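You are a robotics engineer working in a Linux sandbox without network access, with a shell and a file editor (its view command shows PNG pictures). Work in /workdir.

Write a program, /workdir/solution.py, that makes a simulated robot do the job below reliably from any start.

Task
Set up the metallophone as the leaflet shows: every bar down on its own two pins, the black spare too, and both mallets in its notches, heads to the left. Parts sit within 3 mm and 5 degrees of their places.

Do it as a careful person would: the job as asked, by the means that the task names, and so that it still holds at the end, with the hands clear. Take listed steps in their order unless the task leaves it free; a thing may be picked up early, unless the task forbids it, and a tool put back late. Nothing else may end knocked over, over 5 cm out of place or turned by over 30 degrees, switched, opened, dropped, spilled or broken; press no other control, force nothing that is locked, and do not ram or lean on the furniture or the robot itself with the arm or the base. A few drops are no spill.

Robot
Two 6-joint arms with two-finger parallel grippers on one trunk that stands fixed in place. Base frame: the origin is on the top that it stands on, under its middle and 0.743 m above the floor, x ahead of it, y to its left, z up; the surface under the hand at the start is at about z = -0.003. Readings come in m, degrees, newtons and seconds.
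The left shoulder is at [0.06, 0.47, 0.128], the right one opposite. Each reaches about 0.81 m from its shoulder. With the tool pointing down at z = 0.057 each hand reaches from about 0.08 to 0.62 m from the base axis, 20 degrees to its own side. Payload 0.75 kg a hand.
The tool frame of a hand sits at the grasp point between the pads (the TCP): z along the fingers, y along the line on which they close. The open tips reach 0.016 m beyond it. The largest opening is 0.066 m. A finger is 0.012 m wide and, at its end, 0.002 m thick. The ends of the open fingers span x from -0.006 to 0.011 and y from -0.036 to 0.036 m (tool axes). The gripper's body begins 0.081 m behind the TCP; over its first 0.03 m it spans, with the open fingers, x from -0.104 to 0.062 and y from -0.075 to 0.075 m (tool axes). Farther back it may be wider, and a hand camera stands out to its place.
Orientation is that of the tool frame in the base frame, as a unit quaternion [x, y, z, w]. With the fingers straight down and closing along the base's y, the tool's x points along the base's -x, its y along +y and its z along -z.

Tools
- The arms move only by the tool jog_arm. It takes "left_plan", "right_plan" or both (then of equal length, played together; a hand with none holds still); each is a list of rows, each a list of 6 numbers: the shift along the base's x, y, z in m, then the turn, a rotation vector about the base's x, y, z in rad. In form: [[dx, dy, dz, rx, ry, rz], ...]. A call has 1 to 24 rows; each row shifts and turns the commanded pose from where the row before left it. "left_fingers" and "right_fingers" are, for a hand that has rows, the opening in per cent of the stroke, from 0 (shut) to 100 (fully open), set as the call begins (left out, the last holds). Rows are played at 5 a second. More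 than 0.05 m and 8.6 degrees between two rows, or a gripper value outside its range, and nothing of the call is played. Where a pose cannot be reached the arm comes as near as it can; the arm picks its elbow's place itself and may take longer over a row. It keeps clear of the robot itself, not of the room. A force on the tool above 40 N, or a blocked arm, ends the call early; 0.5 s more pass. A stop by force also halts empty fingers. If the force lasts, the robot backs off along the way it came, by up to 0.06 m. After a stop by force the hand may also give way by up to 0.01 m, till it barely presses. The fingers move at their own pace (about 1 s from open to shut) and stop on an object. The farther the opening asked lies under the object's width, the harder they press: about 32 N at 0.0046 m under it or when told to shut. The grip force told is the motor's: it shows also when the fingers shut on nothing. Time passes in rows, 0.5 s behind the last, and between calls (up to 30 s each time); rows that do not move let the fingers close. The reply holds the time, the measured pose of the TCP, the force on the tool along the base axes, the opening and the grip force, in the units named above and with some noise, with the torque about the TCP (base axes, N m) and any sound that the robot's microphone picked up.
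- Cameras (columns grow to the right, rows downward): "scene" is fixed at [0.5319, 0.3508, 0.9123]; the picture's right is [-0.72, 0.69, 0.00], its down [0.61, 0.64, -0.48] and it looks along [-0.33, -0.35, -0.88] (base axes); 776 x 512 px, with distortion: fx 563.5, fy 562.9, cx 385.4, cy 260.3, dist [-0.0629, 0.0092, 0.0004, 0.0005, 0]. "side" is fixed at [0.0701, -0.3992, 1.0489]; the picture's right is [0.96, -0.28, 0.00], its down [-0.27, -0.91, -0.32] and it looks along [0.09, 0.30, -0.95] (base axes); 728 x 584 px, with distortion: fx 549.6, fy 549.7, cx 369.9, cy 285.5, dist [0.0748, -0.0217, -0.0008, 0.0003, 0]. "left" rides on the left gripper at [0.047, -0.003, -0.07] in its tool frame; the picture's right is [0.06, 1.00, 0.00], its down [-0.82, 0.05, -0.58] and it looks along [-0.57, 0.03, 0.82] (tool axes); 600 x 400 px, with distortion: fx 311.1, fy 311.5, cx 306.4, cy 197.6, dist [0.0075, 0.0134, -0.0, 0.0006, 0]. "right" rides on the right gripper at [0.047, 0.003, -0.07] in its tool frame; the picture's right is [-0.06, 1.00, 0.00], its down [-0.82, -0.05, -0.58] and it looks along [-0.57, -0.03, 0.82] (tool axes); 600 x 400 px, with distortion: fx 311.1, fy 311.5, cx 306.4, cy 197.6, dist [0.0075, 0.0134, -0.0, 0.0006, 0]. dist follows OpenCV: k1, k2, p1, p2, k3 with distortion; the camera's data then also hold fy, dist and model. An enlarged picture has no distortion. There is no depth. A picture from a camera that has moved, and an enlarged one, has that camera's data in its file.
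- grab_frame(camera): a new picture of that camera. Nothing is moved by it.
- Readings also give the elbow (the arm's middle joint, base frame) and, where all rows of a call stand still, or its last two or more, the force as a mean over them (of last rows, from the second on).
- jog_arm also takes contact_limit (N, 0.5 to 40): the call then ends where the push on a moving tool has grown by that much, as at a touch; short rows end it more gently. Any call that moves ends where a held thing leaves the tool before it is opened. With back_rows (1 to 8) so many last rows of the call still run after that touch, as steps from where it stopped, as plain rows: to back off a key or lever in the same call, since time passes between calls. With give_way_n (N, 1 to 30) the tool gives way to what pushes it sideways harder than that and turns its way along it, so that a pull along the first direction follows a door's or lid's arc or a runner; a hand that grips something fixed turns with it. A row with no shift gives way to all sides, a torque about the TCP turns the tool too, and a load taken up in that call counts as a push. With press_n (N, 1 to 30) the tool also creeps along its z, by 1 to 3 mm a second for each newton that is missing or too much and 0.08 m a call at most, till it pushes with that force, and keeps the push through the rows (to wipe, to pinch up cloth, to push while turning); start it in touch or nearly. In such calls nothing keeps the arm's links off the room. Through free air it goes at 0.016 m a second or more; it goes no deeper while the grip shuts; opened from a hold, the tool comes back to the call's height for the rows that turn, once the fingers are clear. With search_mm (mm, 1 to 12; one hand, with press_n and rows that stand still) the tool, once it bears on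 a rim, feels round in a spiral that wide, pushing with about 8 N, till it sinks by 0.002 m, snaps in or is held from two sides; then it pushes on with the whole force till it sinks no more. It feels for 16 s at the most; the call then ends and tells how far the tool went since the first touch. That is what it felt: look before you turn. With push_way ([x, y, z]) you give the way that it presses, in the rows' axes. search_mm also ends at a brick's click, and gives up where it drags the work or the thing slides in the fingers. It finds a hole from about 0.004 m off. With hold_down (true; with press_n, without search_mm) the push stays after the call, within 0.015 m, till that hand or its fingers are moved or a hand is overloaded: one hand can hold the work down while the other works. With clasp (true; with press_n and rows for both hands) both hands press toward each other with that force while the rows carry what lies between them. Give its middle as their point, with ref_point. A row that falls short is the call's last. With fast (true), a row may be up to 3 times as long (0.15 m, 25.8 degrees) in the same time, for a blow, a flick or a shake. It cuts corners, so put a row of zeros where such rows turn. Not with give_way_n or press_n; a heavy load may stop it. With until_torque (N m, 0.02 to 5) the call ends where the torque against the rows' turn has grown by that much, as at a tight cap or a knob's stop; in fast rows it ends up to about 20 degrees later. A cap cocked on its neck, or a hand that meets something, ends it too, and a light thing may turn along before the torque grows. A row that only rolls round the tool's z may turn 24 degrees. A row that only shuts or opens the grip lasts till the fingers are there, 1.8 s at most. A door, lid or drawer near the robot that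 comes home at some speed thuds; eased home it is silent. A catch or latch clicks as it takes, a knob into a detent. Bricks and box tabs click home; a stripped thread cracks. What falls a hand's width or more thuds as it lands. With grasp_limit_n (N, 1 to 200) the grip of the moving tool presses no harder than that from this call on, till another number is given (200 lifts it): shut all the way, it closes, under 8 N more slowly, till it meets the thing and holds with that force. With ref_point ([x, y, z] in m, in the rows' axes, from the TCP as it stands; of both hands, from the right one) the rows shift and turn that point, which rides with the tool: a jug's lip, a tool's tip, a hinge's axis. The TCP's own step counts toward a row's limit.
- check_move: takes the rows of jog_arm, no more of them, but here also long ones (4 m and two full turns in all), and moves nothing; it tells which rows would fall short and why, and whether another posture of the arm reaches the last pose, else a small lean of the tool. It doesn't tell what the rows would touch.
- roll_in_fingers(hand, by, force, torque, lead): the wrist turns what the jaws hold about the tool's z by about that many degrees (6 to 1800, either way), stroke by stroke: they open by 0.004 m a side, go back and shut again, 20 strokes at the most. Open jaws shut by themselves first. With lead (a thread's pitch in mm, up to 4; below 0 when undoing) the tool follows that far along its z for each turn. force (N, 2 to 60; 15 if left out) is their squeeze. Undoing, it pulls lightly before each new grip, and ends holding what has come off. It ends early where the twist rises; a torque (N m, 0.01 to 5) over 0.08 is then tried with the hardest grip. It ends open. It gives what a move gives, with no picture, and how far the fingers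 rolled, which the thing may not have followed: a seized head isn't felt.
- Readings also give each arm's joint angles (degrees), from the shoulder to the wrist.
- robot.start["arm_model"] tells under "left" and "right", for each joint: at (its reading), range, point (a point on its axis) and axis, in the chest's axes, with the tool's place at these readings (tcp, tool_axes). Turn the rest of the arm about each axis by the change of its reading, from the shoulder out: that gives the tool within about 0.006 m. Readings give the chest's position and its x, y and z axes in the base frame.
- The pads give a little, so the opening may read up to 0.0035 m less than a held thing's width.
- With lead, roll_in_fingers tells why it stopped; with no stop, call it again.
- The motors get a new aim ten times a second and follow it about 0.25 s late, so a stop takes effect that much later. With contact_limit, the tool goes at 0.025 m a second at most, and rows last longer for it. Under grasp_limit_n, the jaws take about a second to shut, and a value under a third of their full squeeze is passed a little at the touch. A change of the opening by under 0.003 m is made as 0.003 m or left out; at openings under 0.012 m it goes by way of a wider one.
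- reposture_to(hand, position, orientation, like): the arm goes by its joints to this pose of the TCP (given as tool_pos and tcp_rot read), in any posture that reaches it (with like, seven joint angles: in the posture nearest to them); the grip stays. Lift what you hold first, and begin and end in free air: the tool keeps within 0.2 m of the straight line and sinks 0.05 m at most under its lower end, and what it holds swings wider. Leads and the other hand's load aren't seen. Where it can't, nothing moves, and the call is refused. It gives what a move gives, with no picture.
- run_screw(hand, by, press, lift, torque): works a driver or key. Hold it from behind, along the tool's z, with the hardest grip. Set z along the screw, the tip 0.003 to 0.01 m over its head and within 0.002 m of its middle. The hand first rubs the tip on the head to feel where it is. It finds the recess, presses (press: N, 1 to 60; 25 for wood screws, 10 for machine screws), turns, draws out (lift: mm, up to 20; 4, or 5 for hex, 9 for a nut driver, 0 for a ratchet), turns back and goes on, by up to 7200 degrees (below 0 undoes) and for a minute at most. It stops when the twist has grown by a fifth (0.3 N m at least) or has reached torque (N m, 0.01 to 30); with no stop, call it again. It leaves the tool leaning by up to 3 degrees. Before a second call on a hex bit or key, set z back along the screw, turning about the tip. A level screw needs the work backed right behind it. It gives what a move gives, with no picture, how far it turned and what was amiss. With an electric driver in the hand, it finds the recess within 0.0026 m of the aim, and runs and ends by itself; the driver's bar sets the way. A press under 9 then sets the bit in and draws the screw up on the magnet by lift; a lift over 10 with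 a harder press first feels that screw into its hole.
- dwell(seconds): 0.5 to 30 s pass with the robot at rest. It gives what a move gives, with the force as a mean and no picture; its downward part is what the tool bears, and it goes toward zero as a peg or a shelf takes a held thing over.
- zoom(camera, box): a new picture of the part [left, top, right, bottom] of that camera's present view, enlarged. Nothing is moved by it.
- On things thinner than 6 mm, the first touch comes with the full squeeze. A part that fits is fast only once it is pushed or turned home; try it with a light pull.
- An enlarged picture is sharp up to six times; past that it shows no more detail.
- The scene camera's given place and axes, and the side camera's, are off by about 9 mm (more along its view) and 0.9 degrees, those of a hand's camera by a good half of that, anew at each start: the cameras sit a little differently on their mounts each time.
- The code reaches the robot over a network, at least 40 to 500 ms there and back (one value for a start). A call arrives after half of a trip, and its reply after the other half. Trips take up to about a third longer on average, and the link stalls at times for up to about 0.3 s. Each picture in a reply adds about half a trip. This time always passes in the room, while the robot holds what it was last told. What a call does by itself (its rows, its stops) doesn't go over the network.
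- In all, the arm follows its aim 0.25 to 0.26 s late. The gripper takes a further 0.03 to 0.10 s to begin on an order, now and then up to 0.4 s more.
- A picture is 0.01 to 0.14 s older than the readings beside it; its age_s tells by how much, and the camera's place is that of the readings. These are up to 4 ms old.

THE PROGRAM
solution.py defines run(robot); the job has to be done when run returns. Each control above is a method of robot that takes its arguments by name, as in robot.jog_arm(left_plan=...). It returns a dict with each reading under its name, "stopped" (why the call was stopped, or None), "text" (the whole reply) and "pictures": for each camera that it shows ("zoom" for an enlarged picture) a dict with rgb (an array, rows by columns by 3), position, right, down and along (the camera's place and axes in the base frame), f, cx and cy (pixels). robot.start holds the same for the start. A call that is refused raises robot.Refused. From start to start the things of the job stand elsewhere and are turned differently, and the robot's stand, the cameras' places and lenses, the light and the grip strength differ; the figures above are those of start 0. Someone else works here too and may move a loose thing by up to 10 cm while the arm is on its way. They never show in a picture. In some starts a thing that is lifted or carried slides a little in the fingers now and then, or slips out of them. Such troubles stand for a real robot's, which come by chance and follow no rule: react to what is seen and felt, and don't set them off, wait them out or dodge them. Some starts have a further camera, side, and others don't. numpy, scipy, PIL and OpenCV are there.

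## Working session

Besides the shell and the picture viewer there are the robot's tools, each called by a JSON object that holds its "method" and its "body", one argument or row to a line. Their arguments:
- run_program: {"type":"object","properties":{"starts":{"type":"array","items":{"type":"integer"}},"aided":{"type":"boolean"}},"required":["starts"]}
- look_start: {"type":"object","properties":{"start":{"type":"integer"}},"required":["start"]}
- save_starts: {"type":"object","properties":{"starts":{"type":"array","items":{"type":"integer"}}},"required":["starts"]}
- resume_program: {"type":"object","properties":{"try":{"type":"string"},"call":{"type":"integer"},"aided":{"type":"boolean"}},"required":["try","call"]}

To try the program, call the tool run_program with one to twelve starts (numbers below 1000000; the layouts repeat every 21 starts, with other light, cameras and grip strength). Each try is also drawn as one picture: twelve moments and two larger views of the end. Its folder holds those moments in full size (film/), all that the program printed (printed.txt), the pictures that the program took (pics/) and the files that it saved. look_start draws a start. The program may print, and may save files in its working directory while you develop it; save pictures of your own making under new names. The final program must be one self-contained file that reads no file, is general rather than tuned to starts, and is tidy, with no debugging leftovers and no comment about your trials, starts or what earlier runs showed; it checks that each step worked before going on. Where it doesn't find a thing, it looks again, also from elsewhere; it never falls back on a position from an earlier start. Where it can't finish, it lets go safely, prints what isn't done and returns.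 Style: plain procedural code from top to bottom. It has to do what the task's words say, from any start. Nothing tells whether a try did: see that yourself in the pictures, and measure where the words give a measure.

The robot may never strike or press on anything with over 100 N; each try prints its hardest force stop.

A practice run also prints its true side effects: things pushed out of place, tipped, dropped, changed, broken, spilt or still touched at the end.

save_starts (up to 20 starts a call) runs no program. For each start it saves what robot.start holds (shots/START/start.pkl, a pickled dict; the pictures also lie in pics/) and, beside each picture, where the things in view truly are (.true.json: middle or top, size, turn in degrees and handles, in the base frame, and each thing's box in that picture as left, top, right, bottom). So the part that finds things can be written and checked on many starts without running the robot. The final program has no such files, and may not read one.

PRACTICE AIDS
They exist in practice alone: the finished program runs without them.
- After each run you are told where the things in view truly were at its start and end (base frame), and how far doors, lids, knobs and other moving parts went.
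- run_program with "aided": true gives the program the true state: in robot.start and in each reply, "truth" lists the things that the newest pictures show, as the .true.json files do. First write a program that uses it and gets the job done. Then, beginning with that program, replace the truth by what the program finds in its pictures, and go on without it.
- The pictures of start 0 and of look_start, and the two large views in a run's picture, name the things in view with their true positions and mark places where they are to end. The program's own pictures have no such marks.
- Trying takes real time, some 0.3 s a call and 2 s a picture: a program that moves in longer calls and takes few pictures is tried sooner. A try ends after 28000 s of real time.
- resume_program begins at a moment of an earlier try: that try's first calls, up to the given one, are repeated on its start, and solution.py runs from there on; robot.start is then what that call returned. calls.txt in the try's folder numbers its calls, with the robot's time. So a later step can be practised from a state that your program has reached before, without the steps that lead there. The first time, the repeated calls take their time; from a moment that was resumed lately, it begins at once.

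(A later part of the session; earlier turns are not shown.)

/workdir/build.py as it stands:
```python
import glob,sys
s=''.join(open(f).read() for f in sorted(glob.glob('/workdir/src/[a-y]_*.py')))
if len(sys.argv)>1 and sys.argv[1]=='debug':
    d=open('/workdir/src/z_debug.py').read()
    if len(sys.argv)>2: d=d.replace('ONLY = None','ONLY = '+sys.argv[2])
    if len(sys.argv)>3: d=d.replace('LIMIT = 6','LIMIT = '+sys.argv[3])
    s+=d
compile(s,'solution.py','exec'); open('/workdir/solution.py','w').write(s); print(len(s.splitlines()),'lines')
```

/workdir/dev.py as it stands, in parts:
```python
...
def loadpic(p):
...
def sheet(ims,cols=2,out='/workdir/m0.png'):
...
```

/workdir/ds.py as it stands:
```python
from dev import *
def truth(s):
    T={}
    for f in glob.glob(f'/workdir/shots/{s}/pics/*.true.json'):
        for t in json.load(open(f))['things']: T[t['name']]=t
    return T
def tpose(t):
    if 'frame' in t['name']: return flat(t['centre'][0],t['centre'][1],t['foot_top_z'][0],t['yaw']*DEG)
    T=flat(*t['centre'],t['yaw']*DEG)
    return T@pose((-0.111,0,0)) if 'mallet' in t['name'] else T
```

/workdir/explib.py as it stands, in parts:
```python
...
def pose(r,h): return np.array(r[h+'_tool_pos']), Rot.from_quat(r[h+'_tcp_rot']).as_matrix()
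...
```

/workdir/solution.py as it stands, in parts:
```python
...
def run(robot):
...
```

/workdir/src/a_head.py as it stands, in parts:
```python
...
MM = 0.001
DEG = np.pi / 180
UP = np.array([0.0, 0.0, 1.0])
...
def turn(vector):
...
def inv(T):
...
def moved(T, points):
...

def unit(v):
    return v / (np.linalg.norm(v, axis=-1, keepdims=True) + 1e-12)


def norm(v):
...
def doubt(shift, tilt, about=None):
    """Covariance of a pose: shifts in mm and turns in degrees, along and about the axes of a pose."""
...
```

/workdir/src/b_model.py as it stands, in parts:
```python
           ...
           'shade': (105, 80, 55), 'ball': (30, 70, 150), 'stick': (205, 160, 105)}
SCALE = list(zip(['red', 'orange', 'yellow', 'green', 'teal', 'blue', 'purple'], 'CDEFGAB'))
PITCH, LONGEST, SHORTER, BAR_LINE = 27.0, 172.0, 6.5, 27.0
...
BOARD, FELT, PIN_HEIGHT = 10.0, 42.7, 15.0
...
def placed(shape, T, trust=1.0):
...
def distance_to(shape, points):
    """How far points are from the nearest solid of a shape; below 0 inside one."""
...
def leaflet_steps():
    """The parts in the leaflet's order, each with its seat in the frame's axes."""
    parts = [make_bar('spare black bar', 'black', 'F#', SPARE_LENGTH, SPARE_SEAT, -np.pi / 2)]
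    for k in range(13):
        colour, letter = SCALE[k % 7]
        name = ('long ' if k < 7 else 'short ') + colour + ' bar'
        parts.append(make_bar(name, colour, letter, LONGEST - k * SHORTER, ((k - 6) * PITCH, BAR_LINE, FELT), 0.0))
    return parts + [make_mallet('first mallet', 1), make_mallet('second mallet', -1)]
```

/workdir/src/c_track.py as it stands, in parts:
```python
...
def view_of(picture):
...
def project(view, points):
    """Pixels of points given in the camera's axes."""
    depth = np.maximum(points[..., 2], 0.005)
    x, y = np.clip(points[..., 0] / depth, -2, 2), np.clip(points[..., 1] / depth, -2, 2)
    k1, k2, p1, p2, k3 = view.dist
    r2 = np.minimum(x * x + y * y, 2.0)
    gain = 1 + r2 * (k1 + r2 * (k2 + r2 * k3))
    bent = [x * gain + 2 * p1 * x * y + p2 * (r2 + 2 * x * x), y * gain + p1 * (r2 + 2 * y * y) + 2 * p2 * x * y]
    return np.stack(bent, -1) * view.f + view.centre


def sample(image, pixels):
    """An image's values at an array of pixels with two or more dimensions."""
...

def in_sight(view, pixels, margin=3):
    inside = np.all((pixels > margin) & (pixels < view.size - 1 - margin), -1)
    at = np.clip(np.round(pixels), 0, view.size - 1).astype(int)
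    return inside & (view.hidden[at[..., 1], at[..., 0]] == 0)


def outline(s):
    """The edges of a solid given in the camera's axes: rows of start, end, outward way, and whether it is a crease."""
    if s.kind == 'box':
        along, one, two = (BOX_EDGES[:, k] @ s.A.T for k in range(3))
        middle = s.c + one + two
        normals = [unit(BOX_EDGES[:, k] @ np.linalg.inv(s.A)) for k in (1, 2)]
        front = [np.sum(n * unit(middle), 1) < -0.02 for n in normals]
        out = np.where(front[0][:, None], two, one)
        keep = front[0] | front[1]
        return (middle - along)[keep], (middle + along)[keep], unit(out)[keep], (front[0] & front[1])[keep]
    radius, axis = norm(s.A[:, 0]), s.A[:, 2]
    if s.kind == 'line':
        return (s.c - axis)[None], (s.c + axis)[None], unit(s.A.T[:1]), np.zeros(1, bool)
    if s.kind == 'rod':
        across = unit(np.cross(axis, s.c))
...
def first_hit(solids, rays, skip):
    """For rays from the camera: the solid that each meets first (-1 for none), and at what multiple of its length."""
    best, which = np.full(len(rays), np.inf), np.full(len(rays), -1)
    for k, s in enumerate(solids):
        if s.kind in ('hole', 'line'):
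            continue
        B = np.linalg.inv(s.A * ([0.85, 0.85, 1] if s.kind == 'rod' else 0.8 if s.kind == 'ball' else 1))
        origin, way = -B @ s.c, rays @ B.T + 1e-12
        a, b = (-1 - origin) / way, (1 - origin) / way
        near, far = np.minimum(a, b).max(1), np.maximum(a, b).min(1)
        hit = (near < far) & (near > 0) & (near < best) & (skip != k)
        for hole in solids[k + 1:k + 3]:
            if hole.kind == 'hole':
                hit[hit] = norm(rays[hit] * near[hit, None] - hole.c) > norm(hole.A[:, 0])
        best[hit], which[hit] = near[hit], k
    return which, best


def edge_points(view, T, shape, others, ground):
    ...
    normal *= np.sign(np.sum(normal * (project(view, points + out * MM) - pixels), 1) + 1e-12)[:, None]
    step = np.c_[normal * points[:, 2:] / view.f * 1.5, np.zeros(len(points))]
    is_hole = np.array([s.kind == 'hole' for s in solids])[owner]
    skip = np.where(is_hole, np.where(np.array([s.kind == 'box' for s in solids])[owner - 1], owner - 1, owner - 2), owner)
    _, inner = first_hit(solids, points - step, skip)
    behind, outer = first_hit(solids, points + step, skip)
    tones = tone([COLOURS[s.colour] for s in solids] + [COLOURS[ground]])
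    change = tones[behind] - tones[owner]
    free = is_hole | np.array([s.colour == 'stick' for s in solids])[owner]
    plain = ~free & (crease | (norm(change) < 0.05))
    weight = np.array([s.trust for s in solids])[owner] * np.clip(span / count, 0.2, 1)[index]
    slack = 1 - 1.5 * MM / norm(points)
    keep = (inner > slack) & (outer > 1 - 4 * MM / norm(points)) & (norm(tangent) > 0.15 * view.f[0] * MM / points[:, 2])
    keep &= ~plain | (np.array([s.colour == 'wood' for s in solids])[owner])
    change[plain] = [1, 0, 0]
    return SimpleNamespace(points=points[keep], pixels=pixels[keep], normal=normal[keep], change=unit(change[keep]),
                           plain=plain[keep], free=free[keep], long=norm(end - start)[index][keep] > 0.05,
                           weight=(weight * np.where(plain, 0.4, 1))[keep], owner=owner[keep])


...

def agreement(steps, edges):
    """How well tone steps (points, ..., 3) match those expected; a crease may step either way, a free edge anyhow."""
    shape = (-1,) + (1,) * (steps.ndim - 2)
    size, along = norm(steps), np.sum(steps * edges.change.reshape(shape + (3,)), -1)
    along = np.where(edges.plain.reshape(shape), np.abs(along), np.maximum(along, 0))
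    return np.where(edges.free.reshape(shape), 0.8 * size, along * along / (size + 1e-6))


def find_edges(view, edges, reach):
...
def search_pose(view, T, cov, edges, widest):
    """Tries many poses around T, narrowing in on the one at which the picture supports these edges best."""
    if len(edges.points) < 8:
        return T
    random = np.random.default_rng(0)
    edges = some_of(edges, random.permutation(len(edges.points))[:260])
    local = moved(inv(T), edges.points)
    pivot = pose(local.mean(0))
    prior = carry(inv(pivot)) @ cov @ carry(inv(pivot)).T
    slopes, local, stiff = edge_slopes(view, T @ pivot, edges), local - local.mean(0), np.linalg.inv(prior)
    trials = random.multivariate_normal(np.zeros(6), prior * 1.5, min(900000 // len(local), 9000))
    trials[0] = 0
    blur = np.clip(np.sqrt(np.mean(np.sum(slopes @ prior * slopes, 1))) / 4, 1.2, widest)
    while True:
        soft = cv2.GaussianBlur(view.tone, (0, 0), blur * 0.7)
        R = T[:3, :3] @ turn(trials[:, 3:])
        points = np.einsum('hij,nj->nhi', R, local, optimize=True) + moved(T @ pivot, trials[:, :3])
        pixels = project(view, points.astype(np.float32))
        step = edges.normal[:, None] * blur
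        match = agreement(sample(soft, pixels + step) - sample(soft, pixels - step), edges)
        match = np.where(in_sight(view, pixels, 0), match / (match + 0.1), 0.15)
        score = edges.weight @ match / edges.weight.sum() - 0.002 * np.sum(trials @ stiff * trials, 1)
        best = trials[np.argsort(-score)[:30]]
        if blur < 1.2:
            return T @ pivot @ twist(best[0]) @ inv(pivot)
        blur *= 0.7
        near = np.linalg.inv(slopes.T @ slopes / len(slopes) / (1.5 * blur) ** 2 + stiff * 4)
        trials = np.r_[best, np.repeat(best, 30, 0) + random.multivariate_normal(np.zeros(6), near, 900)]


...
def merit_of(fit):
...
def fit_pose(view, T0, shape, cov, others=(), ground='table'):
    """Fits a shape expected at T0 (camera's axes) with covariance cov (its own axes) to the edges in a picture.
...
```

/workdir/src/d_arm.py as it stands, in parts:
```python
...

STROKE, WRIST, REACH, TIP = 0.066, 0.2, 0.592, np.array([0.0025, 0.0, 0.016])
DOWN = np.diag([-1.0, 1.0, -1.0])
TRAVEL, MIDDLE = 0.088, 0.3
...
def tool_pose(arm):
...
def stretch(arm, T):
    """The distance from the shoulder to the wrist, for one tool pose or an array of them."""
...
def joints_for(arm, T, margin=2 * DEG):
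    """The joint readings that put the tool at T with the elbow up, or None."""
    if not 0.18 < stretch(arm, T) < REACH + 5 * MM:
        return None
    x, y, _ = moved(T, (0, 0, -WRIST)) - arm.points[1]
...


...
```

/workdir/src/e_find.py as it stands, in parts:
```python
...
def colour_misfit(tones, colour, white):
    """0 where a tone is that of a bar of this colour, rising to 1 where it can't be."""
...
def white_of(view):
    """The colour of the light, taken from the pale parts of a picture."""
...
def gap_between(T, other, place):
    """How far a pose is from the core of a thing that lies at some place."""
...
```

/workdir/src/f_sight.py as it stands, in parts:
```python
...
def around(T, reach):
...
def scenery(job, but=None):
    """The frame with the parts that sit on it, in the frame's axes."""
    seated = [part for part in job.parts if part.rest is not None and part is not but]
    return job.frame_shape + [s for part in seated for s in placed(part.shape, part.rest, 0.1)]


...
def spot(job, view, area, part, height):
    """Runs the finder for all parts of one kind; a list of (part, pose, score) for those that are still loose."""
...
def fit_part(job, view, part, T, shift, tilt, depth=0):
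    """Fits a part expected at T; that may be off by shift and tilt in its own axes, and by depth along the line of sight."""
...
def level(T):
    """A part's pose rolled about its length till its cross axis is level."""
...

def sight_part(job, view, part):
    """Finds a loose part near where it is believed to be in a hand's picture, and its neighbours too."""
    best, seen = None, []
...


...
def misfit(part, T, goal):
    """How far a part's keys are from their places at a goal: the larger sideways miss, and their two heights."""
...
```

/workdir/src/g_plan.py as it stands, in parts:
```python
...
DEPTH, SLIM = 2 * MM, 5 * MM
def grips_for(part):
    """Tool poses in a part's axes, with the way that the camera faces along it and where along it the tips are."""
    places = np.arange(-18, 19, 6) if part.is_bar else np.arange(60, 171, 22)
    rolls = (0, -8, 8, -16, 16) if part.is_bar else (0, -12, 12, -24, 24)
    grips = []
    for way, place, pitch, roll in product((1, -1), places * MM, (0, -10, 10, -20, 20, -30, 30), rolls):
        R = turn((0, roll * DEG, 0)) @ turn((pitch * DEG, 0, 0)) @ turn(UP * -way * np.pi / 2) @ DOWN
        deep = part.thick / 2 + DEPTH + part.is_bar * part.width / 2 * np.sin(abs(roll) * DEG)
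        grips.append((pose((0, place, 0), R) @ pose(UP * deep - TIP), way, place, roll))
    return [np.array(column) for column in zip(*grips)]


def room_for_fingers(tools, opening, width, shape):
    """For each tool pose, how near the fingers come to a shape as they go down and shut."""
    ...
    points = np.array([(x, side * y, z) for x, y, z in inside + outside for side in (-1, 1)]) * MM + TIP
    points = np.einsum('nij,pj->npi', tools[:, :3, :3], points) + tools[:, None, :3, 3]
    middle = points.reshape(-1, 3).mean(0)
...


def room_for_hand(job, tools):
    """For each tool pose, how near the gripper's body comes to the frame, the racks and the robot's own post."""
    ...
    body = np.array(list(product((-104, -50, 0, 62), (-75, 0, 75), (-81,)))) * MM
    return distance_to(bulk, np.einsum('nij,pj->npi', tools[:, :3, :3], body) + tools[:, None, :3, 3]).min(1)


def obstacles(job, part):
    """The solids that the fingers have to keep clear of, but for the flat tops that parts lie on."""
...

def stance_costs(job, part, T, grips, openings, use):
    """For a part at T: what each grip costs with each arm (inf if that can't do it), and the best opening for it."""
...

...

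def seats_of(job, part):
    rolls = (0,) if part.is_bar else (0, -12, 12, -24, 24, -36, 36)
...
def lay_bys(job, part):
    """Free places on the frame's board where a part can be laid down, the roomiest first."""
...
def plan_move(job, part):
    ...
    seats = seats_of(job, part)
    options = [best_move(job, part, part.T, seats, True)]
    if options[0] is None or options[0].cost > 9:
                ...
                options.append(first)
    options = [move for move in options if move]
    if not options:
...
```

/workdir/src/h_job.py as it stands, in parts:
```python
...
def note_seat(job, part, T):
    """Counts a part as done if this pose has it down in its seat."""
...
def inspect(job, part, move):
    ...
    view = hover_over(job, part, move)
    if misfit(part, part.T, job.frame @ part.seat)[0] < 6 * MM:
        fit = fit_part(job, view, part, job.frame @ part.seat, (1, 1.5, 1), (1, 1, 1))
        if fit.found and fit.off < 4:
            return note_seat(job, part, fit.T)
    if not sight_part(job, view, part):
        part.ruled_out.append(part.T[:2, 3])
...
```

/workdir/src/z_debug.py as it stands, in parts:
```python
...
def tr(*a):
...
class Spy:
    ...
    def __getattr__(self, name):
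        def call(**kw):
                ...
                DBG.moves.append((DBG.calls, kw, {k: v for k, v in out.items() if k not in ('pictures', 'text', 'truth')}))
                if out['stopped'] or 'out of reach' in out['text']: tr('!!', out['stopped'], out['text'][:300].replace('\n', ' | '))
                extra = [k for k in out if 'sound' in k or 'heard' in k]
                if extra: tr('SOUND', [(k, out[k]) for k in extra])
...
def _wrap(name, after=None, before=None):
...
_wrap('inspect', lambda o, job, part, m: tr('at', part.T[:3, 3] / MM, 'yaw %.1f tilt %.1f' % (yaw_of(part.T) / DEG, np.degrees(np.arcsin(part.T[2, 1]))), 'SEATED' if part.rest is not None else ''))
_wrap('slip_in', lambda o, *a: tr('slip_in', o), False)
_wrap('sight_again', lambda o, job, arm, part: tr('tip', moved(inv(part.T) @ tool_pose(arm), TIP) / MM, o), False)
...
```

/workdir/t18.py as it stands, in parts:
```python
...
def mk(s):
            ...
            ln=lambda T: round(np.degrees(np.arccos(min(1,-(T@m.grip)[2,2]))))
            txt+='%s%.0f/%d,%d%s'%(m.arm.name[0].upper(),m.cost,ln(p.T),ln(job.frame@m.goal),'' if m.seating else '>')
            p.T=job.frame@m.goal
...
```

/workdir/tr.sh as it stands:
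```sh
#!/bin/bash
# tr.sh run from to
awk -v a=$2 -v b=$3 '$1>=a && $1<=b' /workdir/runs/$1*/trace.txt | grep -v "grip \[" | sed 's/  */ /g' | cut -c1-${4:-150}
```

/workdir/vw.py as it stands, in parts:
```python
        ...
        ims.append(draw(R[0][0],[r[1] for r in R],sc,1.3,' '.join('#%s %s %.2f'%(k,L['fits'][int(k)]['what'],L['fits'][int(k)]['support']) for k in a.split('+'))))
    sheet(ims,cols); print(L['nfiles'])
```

```bash
cd /workdir && python3 - <<'E'
import re
def sub(f,a,b,n=1):
    s=open(f).read(); assert s.count(a)>=1,(f,a); open(f,'w').write(s.replace(a,b) if n==0 else s.replace(a,b,n))
f='src/g_plan.py'
sub(f,"""    places = np.arange(-18, 19, 6) if part.is_bar else np.arange(60, 171, 22)
    rolls = (0, -8, 8, -16, 16) if part.is_bar else (0, -12, 12, -24, 24)
    grips = []
    for way, place, pitch, roll in product((1, -1), places * MM, (0, -10, 10, -20, 20, -30, 30), rolls):
        R = turn((0, roll * DEG, 0)) @ turn((pitch * DEG, 0, 0)) @ turn(UP * -way * np.pi / 2) @ DOWN
        deep = part.thick / 2 + DEPTH + part.is_bar * part.width / 2 * np.sin(abs(roll) * DEG)
        grips.append((pose((0, place, 0), R) @ pose(UP * deep - TIP), way, place, roll))
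""","""    places, rolls = np.arange(60, 171, 22) * MM, (0, -12, 12, -24, 24)
    if part.is_bar:
        places, rolls = np.r_[-66:-18:12, -18:18:6, 18:67:12] * MM, (0, -7, 7, -14, 14)
        places = places[np.abs(places) < part.length / 2 - 6 * MM]
    grips = []
    for way, pitch, roll in product((1, -1), (0, -10, 10, -20, 20, -30, 30), rolls):
        R = turn((0, roll * DEG, 0)) @ turn((pitch * DEG, 0, 0)) @ turn(UP * -way * np.pi / 2) @ DOWN
        deep = part.thick / 2 + DEPTH + part.is_bar * part.width / 2 * np.sin(abs(roll) * DEG)
        grips += [(pose((0, place, 0), R) @ pose(UP * deep - TIP), way, place, roll) for place in places]
""")
s=open(f).read()
a=s.index('def stance_costs'); b=s.index('def seats_of')
s=s[:a]+'''def room_at_shoulders(job, tools, opening):
    """For each tool pose, how far the fingers are from the zones around the arms' feet that they may not enter."""
    corners = np.array(list(product((-0.007, 0.007), (-opening / 2 - 0.008, opening / 2 + 0.008), (-0.025,))))
    return np.min([norm((riding(tools, corners) - arm.points[1])[..., :2]) for arm in job.arms], (0, 2)) - 0.131


def lack(room, wanted, scale):
    return ((wanted * MM - room).clip(0) / (scale * MM)) ** 2


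def stance_costs(job, part, T, grips, openings, use):
    """For a part at T: what each grip costs with each arm (inf if that can't do it), and the best opening for it."""
    tools = T @ grips
    high = tools + pose(UP * max(TRAVEL - T[2, 3], 0.04)) - np.eye(4)
    low = np.array([stretch(arm, tools) for arm in job.arms])
    reach = np.maximum(low, [stretch(arm, high) - 6 * MM for arm in job.arms])
    lean = np.arccos(np.clip(-tools[:, 2, 2], -1, 1))
    costs = lack(REACH - reach, 37, 35) + lack(low, 195, 10) + (lean / (22 * DEG)) ** 2
    costs[(reach > REACH - 3 * MM) | (low < FOLDED) | ~use] = np.inf
    open_to, live = np.full(len(grips), openings[0]), np.isfinite(costs).any(0)
    if live.any():
        shape, tools, cramp = obstacles(job, part), tools[live], []
        for opening in openings:
            room = np.minimum(room_for_fingers(tools, opening, part.width, shape), (opening - part.width) / 2)
            cramp.append(lack(room, 5, 3) + lack(room, 8, 30) + lack(room_at_shoulders(job, tools, opening), 14, 4))
        open_to[live] = np.array(openings)[np.argmin(cramp, 0)]
        costs[:, live] += np.min(cramp, 0) + lack(room_for_hand(job, tools), 15, 7)
    return costs, open_to


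def best_move(job, part, start, goals, onward=None):
    """The cheapest way to carry a part with one grip to one of its seats, or of other goals with their onward costs."""
    (grips, ways, places, rolls), seating = part.grips, onward is None
    if part.is_bar:
        hole = part.keys[1, 1] - ways * places + TIP[0]
        liking = np.minimum(((hole - 0.02) / 0.016) ** 2, 9 if seating else 2) + (np.abs(places) - 0.018).clip(0) / 0.008
        liking += places.clip(-0.018, 0.018) * start[2, 1] / (1.5 * MM) + (rolls / 7) ** 2
    else:
        liking = ((places - 0.07) / 0.07) ** 2 + 2 * (ways < 0)
    liking = liking + sum(2 * (np.abs(places - place) < 7 * MM) for place in part.missed)
    use = (rolls == 0) | (not (seating and part.is_bar))
    taking, openings = stance_costs(job, part, start, grips, part.width + np.array([20, 13, 8, 5]) * MM, use)
    use = np.isfinite(taking).any(0)
    if not seating:
        use &= (taking + liking).min(0) < (taking + liking).min() + 8
    costs = np.array([taking + liking + stance_costs(job, part, goal, grips, [part.width + SLIM], use)[0] for goal in goals])
    costs += 0 if seating else np.reshape(onward, (-1, 1, 1))
    for k, arm in enumerate(job.arms):
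        facing = (start @ grips)[:, :3, 0] @ tool_pose(arm)[:3, 0]
        costs[:, k] += 0.6 if arm.parked else 0.25 * (1 - facing)
    for g, a, k in zip(*np.unravel_index(np.argsort(costs, None)[:150], costs.shape)):
        arm = job.arms[a]
        if np.isfinite(costs[g, a, k]) and all(joints_for(arm, T @ grips[k], 9 * DEG) is not None for T in (start, goals[g])):
            return SimpleNamespace(cost=costs[g, a, k], arm=arm, grip=grips[k], way=ways[k], place=places[k],
                                   opening=openings[k], goal=inv(job.frame) @ goals[g], seating=seating, tries=0)
    return None


'''+s[b:]
a=s.index("    options = [best_move(job, part, part.T, seats, True)]"); b=s.index("    options = [move for move in options if move]")
s=s[:a]+'''    options = [best_move(job, part, part.T, seats)]
    if options[0] is None or options[0].cost > 9:
        relays = [(place, best_move(job, part, place, seats)) for place in lay_bys(job, part)]
        relays = [(place, move.cost + 3) for place, move in relays if move]
        options.append(relays and best_move(job, part, part.T, *zip(*relays)))
'''+s[b:]
s=s.replace("points = np.einsum('nij,pj->npi', tools[:, :3, :3], points) + tools[:, None, :3, 3]","points = riding(tools, points)")
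s=s.replace("distance_to(bulk, np.einsum('nij,pj->npi', tools[:, :3, :3], body) + tools[:, None, :3, 3])","distance_to(bulk, riding(tools, body))")
s=s.replace('''def room_for_fingers''','''def riding(tools, points):
    """Where points of the hand are at each of many tool poses."""
    return points @ tools[:, :3, :3].transpose(0, 2, 1) + tools[:, None, :3, 3]


def room_for_fingers''',1)
open(f,'w').write(s)
sub('src/d_arm.py',"STROKE, WRIST, REACH, TIP = 0.066, 0.2, 0.592,","STROKE, WRIST, FOLDED, REACH, TIP = 0.066, 0.2, 0.172, 0.592,")
sub('src/d_arm.py',"if not 0.18 < stretch","if not FOLDED < stretch")
E
sed -i "s|txt+='%s%.0f/%d,%d%s'%(m.arm.name\[0\].upper(),m.cost,ln(p.T),ln(job.frame@m.goal),'' if m.seating else '>')|txt+='%s%.0f%s%s%s'%(m.arm.name[0].upper(),m.cost,'/%d,%d'%(ln(p.T),ln(job.frame@m.goal)) if ln(p.T) else '','@%d'%(m.place*1000) if p.is_bar and abs(m.place)>0.02 else '','' if m.seating else '>')+('!%.0f'%(1000*room_at_shoulders(job,(p.T@m.grip)[None],m.opening)[0]) if room_at_shoulders(job,(p.T@m.grip)[None],m.opening)[0]<0.014 else '')|" t18.py; (python3 t18.py 0 11 > /tmp/a.txt & python3 t18.py 11 21 > /tmp/b.txt; wait; cat /tmp/a.txt /tmp/b.txt)
```

```text
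0 24s L6>R2 L2 R4/10,10 L3 R3 L4/10,10 R3 L7/30,30 R3 L7>R3 R3 R3 L8/10,10>R3 R3 R2/12,0 R2
1 22s L1 L8>R3 R3 L8>R3 R3 L4 R3 L3 R3 L3 R5/10,10!10 R4/10,10 L3 R8>L3 R2/12,0 R2/12,0
2 19s L3/20,20 L2 R8>L3 L3 R8/30,30 L3 R4/10,10 L3 R3 L3 R3 R3 L7>R3 R3 L2 L2
3 23s L1 L7>R2 R3 L6/20,20 R3 L3 R3 L3 R3 L3 R5/20,20 R7>L3 L3 R7>L3 L2 L2
4 33s L1 L7/10,10>R2 R3 L8/10,10>R3 R3 L8/10,10>R3 R3 L8/10,10>R3 R3 L3 R3 R3 L3 R4/10,10 R3/24,0 R2/16,16
5 25s L6>R1 L2 R3 L3 R3 L4/10,10 R3 L7/30,30 R3 L8/10,10>R3 R3 R3 L8/10,10>R3 R3 R1 R1
6 18s L6/30,30 L2 R4 L3 R3 L3 R3 L3 R3 L8>R3 R3 R3 L7>R3 R3 R1 R2
7 17s L5/30,30 L2 R5/10,10 L3 R3 L3 R3 L3 R3 L7>R3 R3 R3 L8>R3 R3 L2/10,16 R3/16,10
8 22s L4/20,20 L2 R8>L3 L3 R8>L3 L3 R8/30,30 L3 R3 L3 R3 R3 L7/30,30 R3 L2/12,0 L2
9 9s L1 L3 R3 L3 R3 L3 R3 L3 R3/10,10 L3 R4/10,10 R5/20,20 L3 R7>L3 L2/16,10 L2/10,10
10 32s L4/20,20 L2 R8>L3 L3 R8>L3 L3 R4/10,10 L3 R3 L3 R3 R9/7,7>R3 L7>R3 R3 L1 L2
11 30s L6>R1 L2 R8>L3 L3 R8/30,30 L3 R3 L3/10,10 R3 L5/20,20 R3 R9/7,7>R3 L7>R3 R3 L3/24,0 L2/16,10
12 15s L5/20,20 L2 R5/20,20 L3 R3 L3 R3 L3 R3 L7>R3 R3 R3 L7>R3 R3 R2/12,0 R2
13 17s L8/30,30 L2 R6/20,20 L3 R4 L3 R3 L3 R3 L7>R3 R3 R3 L7>R3 R3 R2/16,10 R2/10,10
14 33s L6/10,10>R1 L2 R3 L3 R3 L3 R3 L8/10,10>R3 R3 L8/10,10>R3 R3 R3 L8/10,10>R3 R3 R2/12,0 R1
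15 34s L1 L7>R2 R3 L8>R3 R3 L8>R3 R3 L4 R3 L3 R3 R9/7,7>R3 L3 R5/20,20 R2/12,0 R2/12,0
16 36s L1 L2 R8>L3 L3 R8>L3 L17/12,12@-66>!12L3 R7>L3 L3 R4/10,10 L3 R3 R3 L3 R3 L2 L2
17 22s L2/10,10 L2 R8>L3 L3 R8>L3 L3!13 R8/30,30 L3 R3 L3 R3 R3 L4/10,10 R3 L2 L2
18 25s L5/30,30 L2 R8>L3 L3 R4/10,10 L3 R3 L3 R3 L4/10,10 R3 R9/7,7>R3 L7>R3 R3 L2/10,10 R2/12,0
19 24s L6>R1 L2 R4 L3 R3 L3 R3 L4/10,10 R3 L7>R3 R8/30,30!9 R3 L7>R3 R3 R1 R1
20 11s L5/20,20 L2 R5/20,20 L3 R3 L3 R3 L3 R3 L6/20,20 R3 R3 L7>R3 R3 L3 L4
```

```bash
cd /workdir && cat > ed.py <<'E'
def sub(f,a,b,n=1):
    f='/workdir/src/'+[x for x in __import__('os').listdir('/workdir/src') if x.startswith(f+'_')][0]
    s=open(f).read(); assert s.count(a)>=1,(f,a); open(f,'w').write(s.replace(a,b) if n==0 else s.replace(a,b,n))
def redo(f,name,text):
    f='/workdir/src/'+[x for x in __import__('os').listdir('/workdir/src') if x.startswith(f+'_')][0]
    s=open(f).read(); a=s.index('\ndef '+name+'(')+1; b=s.find('\n\n\n',a); b=len(s)-1 if b<0 else b
    open(f,'w').write(s[:a]+text.strip('\n')+s[b:] if text else s[:a-3]+s[b:])
E
python3 - <<'E'
from ed import *
sub('c',"""    free = is_hole | np.array([s.colour == 'stick' for s in solids])[owner]
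    plain = ~free & (crease | (norm(change) < 0.05))
""","""    free = is_hole | np.array([s.colour == 'stick' for s in solids])[owner]
    glossy = np.array([s.colour in GLOSSY for s in solids])[owner]
    plain = ~free & (crease | (norm(change) < 0.05))
""")
sub('c',"plain=plain[keep], free=free[keep], long=norm(end - start)[index][keep] > 0.05,\n                           weight=","plain=plain[keep], anyhow=np.where(free, 0.8, 0.5 * glossy)[keep],\n                           long=norm(end - start)[index][keep] > 0.05, weight=")
redo('c','agreement','''
def agreement(steps, edges):
    """How well tone steps (points, ..., 3) match those expected; a crease may step either way, some edges anyhow."""
    shape = (-1,) + (1,) * (steps.ndim - 2)
    size, along = norm(steps), np.sum(steps * edges.change.reshape(shape + (3,)), -1)
    along = np.where(edges.plain.reshape(shape), np.abs(along), np.maximum(along, 0))
    return np.maximum(edges.anyhow.reshape(shape) * size, along * along / (size + 1e-6))
''')
sub('b',"SCALE = list(zip(['red', 'orange', 'yellow', 'green', 'teal', 'blue', 'purple'], 'CDEFGAB'))","GLOSSY = ['red', 'orange', 'yellow', 'green', 'teal', 'blue', 'purple', 'black', 'ball']\nSCALE = list(zip(GLOSSY, 'CDEFGAB'))")
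sub('b',"BAR_LINE, FELT), 0.0))","BAR_LINE, FELT + 0.6), 0.0))")
sub('f',"placed(part.shape, part.rest, 0.1)","placed(part.shape, part.rest, 0.2)")
E
cat > t34.py <<'E'
from dev import *
import cProfile,pstats
from t18 import mk
job=mk(0)
v=view_of(loadpic('shots/0/pics/000_left.png'))
for p in job.parts[:10]: p.rest=p.seat
def f():
    for _ in range(5): fit=fit_pose(v,inv(v.T)@job.frame,scenery(job),doubt(3,0.8))
cProfile.run('f()','/tmp/p'); pstats.Stats('/tmp/p').sort_stats('cumtime').print_stats(14)
E
python3 t34.py | tail -22 | cut -c1-130
```

```text
         1133923 function calls (1133921 primitive calls) in 4.377 seconds

   Ordered by: cumulative time
   List reduced from 200 to 14 due to restriction <14>

   ncalls  tottime  percall  cumtime  percall filename:lineno(function)
        1    0.000    0.000    4.377    4.377 {built-in method builtins.exec}
        1    0.000    0.000    4.377    4.377 <string>:1(<module>)
        1    0.000    0.000    4.377    4.377 /workdir/t34.py:7(f)
        5    0.001    0.000    4.375    0.875 /workdir/src/c_track.py:232(fit_pose)
       10    0.283    0.028    2.132    0.213 /workdir/src/c_track.py:180(search_pose)
       50    0.004    0.000    2.106    0.042 /workdir/src/c_track.py:237(edges_at)
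       50    0.061    0.001    2.102    0.042 /workdir/src/c_track.py:102(edge_points)
       10    0.007    0.001    1.802    0.180 /workdir/src/c_track.py:210(refine_pose)
    40550    1.431    0.000    1.431    0.000 {method 'reduce' of 'numpy.ufunc' objects}
      100    0.383    0.004    1.295    0.013 /workdir/src/c_track.py:84(first_hit)
       60    0.126    0.002    0.564    0.009 /workdir/src/c_track.py:148(agreement)
      170    0.470    0.003    0.535    0.003 /workdir/src/c_track.py:25(project)
     4950    0.107    0.000    0.491    0.000 /workdir/src/c_track.py:49(outline)
       70    0.136    0.002    0.447    0.006 /workdir/src/c_track.py:43(in_sight)
```

```bash
cd /workdir && python3 - <<'E'
from ed import *
redo('a','unit','''
def unit(v):
    return v / (norm(v)[..., None] + 1e-12)
''')
redo('a','norm','''
def dot(a, b):
    return np.einsum('...i,...i->...', a, b)


def norm(v):
    return np.sqrt(dot(v, v))
''')
redo('c','in_sight','''
def in_sight(view, pixels, margin=3):
    (width, height), x, y = view.size, pixels[..., 0], pixels[..., 1]
    inside = (x > margin) & (y > margin) & (x < width - 1 - margin) & (y < height - 1 - margin)
    return inside & (view.hidden[(y * inside + 0.5).astype(int), (x * inside + 0.5).astype(int)] == 0)
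''')
sub('c',"    k1, k2, p1, p2, k3 = view.dist\n","    k1, k2, p1, p2, k3, fx, fy, cx, cy = np.r_[view.dist, view.f, view.centre].tolist()\n")
sub('c',"""    bent = [x * gain + 2 * p1 * x * y + p2 * (r2 + 2 * x * x), y * gain + p1 * (r2 + 2 * y * y) + 2 * p2 * x * y]
    return np.stack(bent, -1) * view.f + view.centre
""","""    return np.stack([(x * gain + p2 * r2) * fx + cx, (y * gain + p1 * r2) * fy + cy], -1)
""")
sub('c',"gain = 1 + r2 * (k1 + r2 * (k2 + r2 * k3))","gain = 1 + r2 * (k1 + r2 * (k2 + r2 * k3)) + 2 * (p1 * y + p2 * x)")
sub('c',"""        origin, way = -B @ s.c, rays @ B.T + 1e-12
        a, b = (-1 - origin) / way, (1 - origin) / way
        near, far = np.minimum(a, b).max(1), np.maximum(a, b).min(1)
""","""        origin, way = -B @ s.c[:, None], B @ rays.T + 1e-12
        a, b = (-1 - origin) / way, (1 - origin) / way
        near, far = np.minimum(a, b).max(0), np.maximum(a, b).min(0)
""")
sub('c',"np.sum(steps * edges.change.reshape(shape + (3,)), -1)","dot(steps, edges.change.reshape(shape + (3,)))")
sub('c',"front = [np.sum(n * unit(middle), 1) < -0.02","front = [dot(n, unit(middle)) < -0.02")
sub('c',"""        points = np.einsum('hij,nj->nhi', R, local, optimize=True) + moved(T @ pivot, trials[:, :3])
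        pixels = project(view, points.astype(np.float32))
        step = edges.normal[:, None] * blur
""","""        points = (local @ R.reshape(-1, 3).T).reshape(len(local), -1, 3) + moved(T @ pivot, trials[:, :3])
        pixels, step = project(view, np.float32(points)), np.float32(edges.normal[:, None] * blur)
""")
sub('c',"anyhow=np.where(free, 0.8, 0.5 * glossy)[keep]","anyhow=np.float32(np.where(free, 0.8, 0.5 * glossy)[keep])")
E
python3 t34.py | tail -20 | cut -c1-130
```

```text
   Ordered by: cumulative time
   List reduced from 174 to 14 due to restriction <14>

   ncalls  tottime  percall  cumtime  percall filename:lineno(function)
        1    0.000    0.000    2.538    2.538 {built-in method builtins.exec}
        1    0.000    0.000    2.538    2.538 <string>:1(<module>)
        1    0.000    0.000    2.538    2.538 /workdir/t34.py:7(f)
        5    0.014    0.003    2.536    0.507 /workdir/src/c_track.py:230(fit_pose)
       50    0.004    0.000    1.269    0.025 /workdir/src/c_track.py:235(edges_at)
       50    0.063    0.001    1.265    0.025 /workdir/src/c_track.py:101(edge_points)
       10    0.008    0.001    1.140    0.114 /workdir/src/c_track.py:208(refine_pose)
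       10    0.353    0.035    1.129    0.113 /workdir/src/c_track.py:179(search_pose)
     4950    0.106    0.000    0.476    0.000 /workdir/src/c_track.py:48(outline)
      100    0.301    0.003    0.473    0.005 /workdir/src/c_track.py:83(first_hit)
      170    0.186    0.001    0.246    0.001 /workdir/src/c_track.py:25(project)
    23420    0.041    0.000    0.244    0.000 /workdir/src/a_head.py:61(dot)
      200    0.002    0.000    0.218    0.001 /workdir/src/c_track.py:35(sample)
```

```bash
cd /workdir && python3 - <<'E'
from ed import *
redo('f','sight_part','''
def off_colour(view, part, T):
    """How unlike its own colour the face of a bar shows at a pose; the sheen may whiten much of it."""
    face = list(product((-6 * MM, 6 * MM), np.linspace(-0.45, 0.45, 20) * part.length, (part.belly,)))
    pixels = project(view, moved(inv(view.T) @ T, face))
    tones = sample(view.tone, pixels)[in_sight(view, pixels)]
    return np.percentile(colour_misfit(tones, part.colour, white_of(view)), 30) if len(tones) else 1.0


def guesses(job, view, part):
    """Fits of a part, the likeliest first, each with the other things that the finder saw beside it."""
    if misfit(part, part.T, job.frame @ part.seat)[0] < 8 * MM:
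        fit = fit_part(job, view, part, job.frame @ part.seat, (1, 1.5, 0.8), (0.8, 1, 1))
        fit.support += 0.06
        yield fit, []
    for k, height in enumerate((*(part.T[2, 3] + np.array([0, 9, -9]) * MM), 0.003, 0.034, 0.052)):
        found = spot(job, view, around(part.T, 0.19), part, height)
        for thing, T, _ in found:
            if thing is part:
                yield fit_part(job, view, part, T, (2, 3, 2), (7, 3, 1.5), 8), found
        if k == 1:
            yield fit_part(job, view, part, part.T, (7, 8, 8), (10, 5, 6)), found


def sight_part(job, view, part):
    """Finds a part near where it is believed to be in a hand's picture, and its neighbours too."""
    best, seen = None, []
    for fit, found in guesses(job, view, part):
        if fit.found and not (part.is_bar and off_colour(view, part, fit.T) > 0.8):
            if best is None or merit_of(fit) > merit_of(best):
                best, seen = fit, found
            if merit_of(best) > 0.78:
                break
    if best is None:
        return False
    part.T, part.score = level(best.T), 1.0
    for thing, T, score in seen:
        if thing is not part and score > 0.5 and gap_between(T, part, part.T) < 0.07:
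            fit = fit_part(job, view, thing, T, (2, 3, 2), (10, 3, 1.5), 8)
            if fit.found and merit_of(fit) > 0.7 and gap_between(fit.T, part, part.T) > 0.012:
                thing.T, thing.score = level(fit.T), max(thing.score, score)
    return True
''')
sub('h','''    if misfit(part, part.T, job.frame @ part.seat)[0] < 6 * MM:
        fit = fit_part(job, view, part, job.frame @ part.seat, (1, 1.5, 1), (1, 1, 1))
        if fit.found and fit.off < 4:
            return note_seat(job, part, fit.T)
''','')
sub('z',"_wrap('slip_in',","_wrap('off_colour', lambda o, *a: tr('off_colour %.2f' % o), False)\n_wrap('slip_in',")
sub('z',"""tr('!!', out['stopped'], out['text'][:300].replace('\\n', ' | '))""","""tr('!!', out['stopped'], [v for k, v in out.items() if 'reach' in k])""")
E
python3 build.py debug None 12
```

```text
1675 lines
```

{"method": "run_program", "body": {
  "starts": [0]
}}

```text
start 0: the program ran to its end; ended at 2118 s after 847 calls; force stops 0; side effects: metallophone mallet is still touched; picture: runs/019_start0/film.png
truly, at the start (base frame, m): metallophone frame middle [0.287, -0.088, 0.026], turned -96.0 degrees; long red bar middle [0.141, 0.233, 0.015], turned 7.0 degrees; long orange bar middle [0.309, -0.453, 0.015], turned 23.0 degrees; long yellow bar middle [0.275, 0.249, 0.015], turned 7.0 degrees; long green bar middle [0.475, -0.383, 0.015], turned 23.0 degrees; long teal bar middle [0.051, 0.222, 0.015], turned 7.0 degrees; long blue bar middle [0.392, -0.418, 0.015], turned 23.0 degrees; long purple bar middle [0.319, 0.255, 0.015], turned 7.0 degrees; short red bar middle [0.433, -0.401, 0.015], turned 23.0 degrees; short orange bar middle [0.185, 0.238, 0.015], turned 7.0 degrees; short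 yellow bar middle [0.267, -0.47, 0.015], turned 23.0 degrees; short green bar middle [0.516, -0.366, 0.015], turned 23.0 degrees; short teal bar middle [0.096, 0.228, 0.015], turned 7.0 degrees; short blue bar middle [0.35, -0.436, 0.015], turned 23.0 degrees; spare black bar middle [0.23, 0.244, 0.015], turned 7.0 degrees; ball mallet middle [0.457, -0.088, 0.018], turned -89.0 degrees
truly, at the end (base frame, m): metallophone frame middle [0.287, -0.088, 0.026], turned -96.0 degrees; long red bar middle [0.331, 0.071, 0.043], turned -96.0 degrees; long orange bar middle [0.327, 0.044, 0.043], turned -95.0 degrees; long yellow bar middle [0.324, 0.016, 0.043], turned -96.0 degrees; long green bar middle [0.322, -0.01, 0.043], turned -96.0 degrees; long teal bar middle [0.32, -0.036, 0.043], turned -96.0 degrees; long blue bar middle [0.316, -0.063, 0.043], turned -96.0 degrees; long purple bar middle [0.314, -0.09, 0.043], turned -96.0 degrees; short red bar middle [0.312, -0.118, 0.043], turned -96.0 degrees; short orange bar middle [0.309, -0.143, 0.043], turned -96.0 degrees; short yellow bar middle [0.307, -0.17, 0.043], turned -96.0 degrees; short green bar middle [0.305, -0.197, 0.043], turned -95.0 degrees; short teal bar middle [0.305, -0.214, 0.051], turned 4.0 degrees; short blue bar middle [0.35, -0.438, 0.015], turned 21.0 degrees; spare black bar middle [0.381, -0.21, 0.023], turned 175.0 degrees; ball mallet middle [0.209, -0.088, 0.1], turned -96.0 degrees
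Setback: the short green bar is not where it was seen
Setback: the short teal bar is not seen under the hand
Setback: the short blue bar is not seen in the fingers
Setback: the frame is not where it was
Setback: the short blue bar is not seen under the hand
Setback: the frame is not where it was
Setback: the frame is not where it was
Setback: the short blue bar is not where it was seen
Setback: the right arm was stopped: stopped in row 7 (right hand): the held thing left the tool; the commanded pose is now the measured one
Setback: the frame is not where it was
Setback: the frame is not where it was
Setback: the frame is not where it was
cut short by the setback limit
setbacks 13 calls 847 pics 267 robot time 2117 real 2222
```

{"method": "run_program", "body": {
  "starts": [1]
}}

```text
start 1: the program ran to its end; ended at 1323 s after 542 calls; force stops 2, the hardest at 45 N; side effects: metallophone mallet is still touched; picture: runs/020_start1/film.png
truly, at the start (base frame, m): metallophone frame middle [0.272, -0.001, 0.021], turned 102.0 degrees; long red bar middle [0.311, 0.363, 0.011], turned 11.0 degrees; long orange bar middle [0.239, -0.378, 0.011], turned 15.0 degrees; long yellow bar middle [0.443, 0.389, 0.011], turned 11.0 degrees; long green bar middle [0.412, -0.331, 0.011], turned 15.0 degrees; long teal bar middle [0.222, 0.345, 0.011], turned 11.0 degrees; long blue bar middle [0.326, -0.355, 0.011], turned 15.0 degrees; long purple bar middle [0.487, 0.397, 0.011], turned 11.0 degrees; short red bar middle [0.369, -0.343, 0.011], turned 15.0 degrees; short orange bar middle [0.355, 0.371, 0.011], turned 11.0 degrees; short yellow bar middle [0.195, -0.39, 0.011], turned 15.0 degrees; short green bar middle [0.456,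 -0.319, 0.011], turned 15.0 degrees; short teal bar middle [0.266, 0.354, 0.011], turned 11.0 degrees; short blue bar middle [0.291, -0.425, 0.006], turned -157.0 degrees; spare black bar middle [0.399, 0.38, 0.011], turned 11.0 degrees; ball mallet middle [0.44, -0.062, 0.013], turned -81.0 degrees
truly, at the end (base frame, m): metallophone frame middle [0.272, -0.002, 0.021], turned 102.0 degrees; long red bar middle [0.278, -0.167, 0.039], turned 102.0 degrees; long orange bar middle [0.274, -0.139, 0.039], turned 102.0 degrees; long yellow bar middle [0.268, -0.114, 0.039], turned 102.0 degrees; long green bar middle [0.262, -0.087, 0.039], turned 102.0 degrees; long teal bar middle [0.256, -0.06, 0.039], turned 102.0 degrees; long blue bar middle [0.25, -0.035, 0.039], turned 102.0 degrees; long purple bar middle [0.245, -0.008, 0.039], turned 102.0 degrees; short red bar middle [0.24, 0.018, 0.039], turned 102.0 degrees; short orange bar middle [0.235, 0.046, 0.039], turned 101.0 degrees; short yellow bar middle [0.229, 0.071, 0.039], turned 102.0 degrees; short green bar middle [0.223, 0.098, 0.039], turned 102.0 degrees; short teal bar middle [0.218, 0.125, 0.039], turned 102.0 degrees; short blue bar middle [0.319, -0.373, 0.001], turned 101.0 degrees; spare black bar middle [0.146, 0.087, 0.019], turned 11.0 degrees; ball mallet middle [0.343, 0.018, 0.096], turned 101.0 degrees
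Setback: the short orange bar is not seen under the hand
Setback: the short orange bar is not where it was seen
Setback: the frame is not where it was
Setback: the right arm was stopped: stopped in row 9 (right hand): the held thing left the tool; the commanded pose is now the measured one
Setback: the frame is not where it was
Setback: the frame is not where it was
Setback: the frame is not where it was
Setback: the frame is not where it was
Setback: the short blue bar is not seen under the hand
Setback: the right arm was stopped: stopped in row 7 (right hand): the force on the tool passed its limit at 45 N (the readings are from after the stop); the commanded pose is now the measured one
Setback: the right arm was stopped: stopped in row 7 (right hand): the force on the tool passed its limit at 41 N (the readings are from after the stop); the commanded pose is now the measured one
Setback: the frame is not where it was
cut short by the setback limit
setbacks 13 calls 542 pics 169 robot time 1322 real 1447
```

```bash
cd /workdir; ls -la --time-style=full-iso runs/019*/ runs/020*/ | grep -E "solution|trace"
```

```text
-rw-r--r--  1 agent agent    82699 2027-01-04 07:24:18.723771191 +0000 solution.py
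-rw-r--r--  1 agent agent   134382 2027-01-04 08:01:21.941681812 +0000 trace.txt
-rw-r--r--  1 agent agent   82699 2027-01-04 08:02:35.878363250 +0000 solution.py
-rw-r--r--  1 agent agent   81061 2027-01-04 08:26:44.545737462 +0000 trace.txt
```

```bash
cd /workdir; ls runs/019_start0/pics | wc -l; ls runs/020_start1/pics | wc -l; cat > sm.sh <<'E'
#!/bin/bash
# one line per go
grep -E "========|SETBACK|SEATED|  plan | review|locate_frame|search|put_back|slip_in" /workdir/runs/$1*/trace.txt | sed 's/  */ /g' | awk '{ if ($3=="advance") {printf "\n%s %s %s:", $1,$5,$6} else if ($3=="plan") {printf " %s%s%s", toupper(substr($4,1,1)), ($8==1?"+":"-"), ($NF=="RELAY"?">":"")} else if ($3=="SETBACK") {printf " [%s", $1; for(i=5;i<=NF&&i<=16;i++) printf " %s",$i; printf "]"} else if ($NF=="SEATED") printf " OK"; else if ($3=="slip_in") printf " in%s", substr($4,1,1); else printf " %s",$3 }'; echo
E
chmod +x sm.sh; ./sm.sh 019; ./sm.sh 020
```

```text
542
346

0 spare black: locate_frame L+> L+>
34 spare black: R+ R- inT OK
64 long red: L+ L- inT OK
91 long orange: R- R- inT OK
121 long yellow: L- L+ inT OK
148 long green: R- R+ inT OK
186 long teal: L- L+ inT OK
210 long blue: R- R+ inT
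240 long blue: R- R+ inT
264 long blue: R- R+ inT
292 long blue: R- R+ inT
320 long blue: R- R+ inT
346 long blue: R- R+ inT
372 long blue: R- R+ inT
398 long blue: R- R+ inT
426 long blue: R- R+ inT
452 long purple: L+ L- inT OK
480 short red: R+ R- inT OK
509 short orange: L-> L->
528 short orange: R+ R+ inT
554 short orange: R- OK
557 short yellow: R+ R- inT OK
581 short green: R- [584 short green bar is not where it was seen]
584 short green: search R- R+ inT
615 short green: R+ OK
617 short teal: R- R- inT
645 short teal: R+ R- [651 short teal bar is not seen under the hand]
651 short teal: R- R- inT OK
679 short blue: R- R- [700 short blue bar is not seen in the fingers]
700 short blue: inF [721 frame is not where it was]
721 short blue: put_back locate_frame R- R+ [736 short blue bar is not seen under the hand]
736 short blue: R+ R+ [756 frame is not where it was]
756 short blue: locate_frame [763 frame is not where it was]
763 short blue: put_back locate_frame R+ [775 short blue bar is not where it was seen]
775 short blue: search R- R- [789 right arm was stopped: stopped in row 7 (right hand): the held]
789 short blue: R- R+ [811 frame is not where it was]
811 short blue: locate_frame [818 frame is not where it was]
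818 first mallet: put_back locate_frame search R+ R+ [843 frame is not where it was]
843 first mallet: locate_frame [847 frame is not where it was]

0 spare black: locate_frame L+ L+ inT OK
40 long red: L-> L+>
62 long red: R- R- inT OK
89 long orange: R+ R+ inF inT OK
128 long yellow: L-> L+>
151 long yellow: R- R+ inT OK
178 long green: R+ R- inT OK
203 long teal: L+ L- inT OK
234 long blue: R+ R- inT OK
261 long purple: L+ L- inT OK
292 short red: R+ R- inT OK
319 short orange: R- R- [324 short orange bar is not seen under the hand]
324 short orange: R- [327 short orange bar is not where it was seen]
327 short orange: search L- L+ inT OK
353 short yellow: R+ R+ inT OK
377 short green: R+ R+ inT OK
400 short teal: L- L+ inT OK
424 short blue: R+> R+> [440 frame is not where it was]
440 short blue: locate_frame [444 right arm was stopped: stopped in row 9 (right hand): the held]
444 short blue: R+> R+> [456 frame is not where it was]
456 short blue: locate_frame [460 frame is not where it was]
460 short blue: put_back locate_frame R-> R-> [482 frame is not where it was]
482 short blue: locate_frame [486 frame is not where it was]
486 short blue: put_back locate_frame R-> R-> [502 short blue bar is not seen under the hand]
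502 short blue: R-> R-> [511 right arm was stopped: stopped in row 7 (right hand): the force]
511 short blue: R-> R-> [519 right arm was stopped: stopped in row 7 (right hand): the force]
519 first mallet: search R+ R+ [536 frame is not where it was]
536 first mallet: locate_frame [542 frame is not where it was]
```

```bash
cd /workdir && ./tr.sh 019 240 243 130; ./tr.sh 019 264 264 130
```

```text
 240 595.5 fit#138 frame sup 0.69 n 292 off 0.4 [-0.2 0.8 -0.6] [ 0.1 0.1 -0.1] 
 240 595.5 misfit 0.67 [1.4 1.6]
 240 595.5 fit#139 blue sup 0.66 n 99 off 0.9 [-0.5 0.1 0.3] [0.2 0.1 0.6] 0.6 1.0 0.7
 240 595.5 off_colour 0.03
 240 595.5 spot h 47 l-blue:0.79
 240 595.5 fit#140 blue sup 0.86 n 143 off 1.3 [-0.7 0.6 4.5] [ 3.5 0.1 -1.1] 0.9 0.7 0.9
 240 595.5 off_colour 0.03
 240 595.5 misfit 2.47 [3.7 8.4]
 240 595.5 at [303.3 -69.4 51.8] yaw -95.4 tilt 3.4 
 240 595.5 advance ======== long blue bar
 240 595.5 plan right cost 3.2 way -1 place -18 open 25 lean 0 seat
 240 595.5 inspect
 242 607.0 travel r [275.3 -66.8 111.7] left [2.8 1.3 2.4] [-0.2 -0.1 -0.1] w 65.7
 243 607.0 fit#141 frame sup 0.77 n 302 off 1.0 [1.7 1.9 0.7] [-0.2 -0.1 0.1] 
 243 607.0 misfit 2.47 [3.7 8.4]
 243 607.0 fit#142 blue sup 0.63 n 90 off 0.7 [ 0.2 -0.3 0.3] [-0.5 -0.1 0.2] 0.6 0.8 1.0
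 243 607.0 off_colour 0.01
 243 607.0 spot h 52 l-blue:0.74 s-green:0.45 s-orange:0.38 s-yellow:0.34
 243 607.0 fit#143 blue sup 0.92 n 142 off 0.7 [-0.6 1.3 -1.1] [-3.1 -0.1 0.6] 0.9 0.9 1.0
 243 607.0 off_colour 0.01
 243 607.0 misfit 2.29 [7. 2.8]
 243 607.0 at [298.8 -68.4 50.7] yaw -95.4 tilt -3.1 
 243 607.0 plan right cost 3.7 way 1 place 18 open 25 lean 0 seat
 243 607.0 take
 264 653.0 fit#153 frame sup 0.71 n 299 off 0.3 [ 0.2 0.5 -0.7] [ 0.1 0.1 -0.1] 
 264 653.0 misfit 0.85 [0.8 1.7]
 264 653.0 fit#154 blue sup 0.67 n 99 off 1.0 [0.3 0.5 0.3] [0.4 0.1 0.6] 0.6 1.0 1.0
 264 653.0 off_colour 0.02
 264 653.0 spot h 47 l-blue:0.80 s-orange:0.32 s-yellow:0.31
 264 653.0 fit#155 blue sup 0.83 n 137 off 1.2 [-1.5 0.6 4.4] [ 3.3 -0. 0.2] 0.8 0.7 0.8
 264 653.0 off_colour 0.03
 264 653.0 misfit 3.07 [3.4 7.8]
 264 653.0 at [303.7 -70.2 51.4] yaw -95.3 tilt 3.3 
 264 653.0 advance ======== long blue bar
 264 653.0 plan right cost 3.2 way -1 place -18 open 25 lean 0 seat
 264 653.0 inspect
```

```bash
cd /workdir && cat >> vw.py <<'E'
E
python3 - <<'E'
s=open('/workdir/vw.py').read()
s=s.replace("    sheet(ims,cols); print","    if os.environ.get('CROP'):\n        a,b,c,d=(int(int(v)*sc) for v in os.environ['CROP'].split(',')); ims=[i[b:d,a:c] for i in ims]\n    sheet(ims,cols); print")
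open('/workdir/vw.py','w').write(s)
E
CROP=200,0,400,320 python3 vw.py 19 3 3 p240 139 140
```

```text
(267, 267)
```

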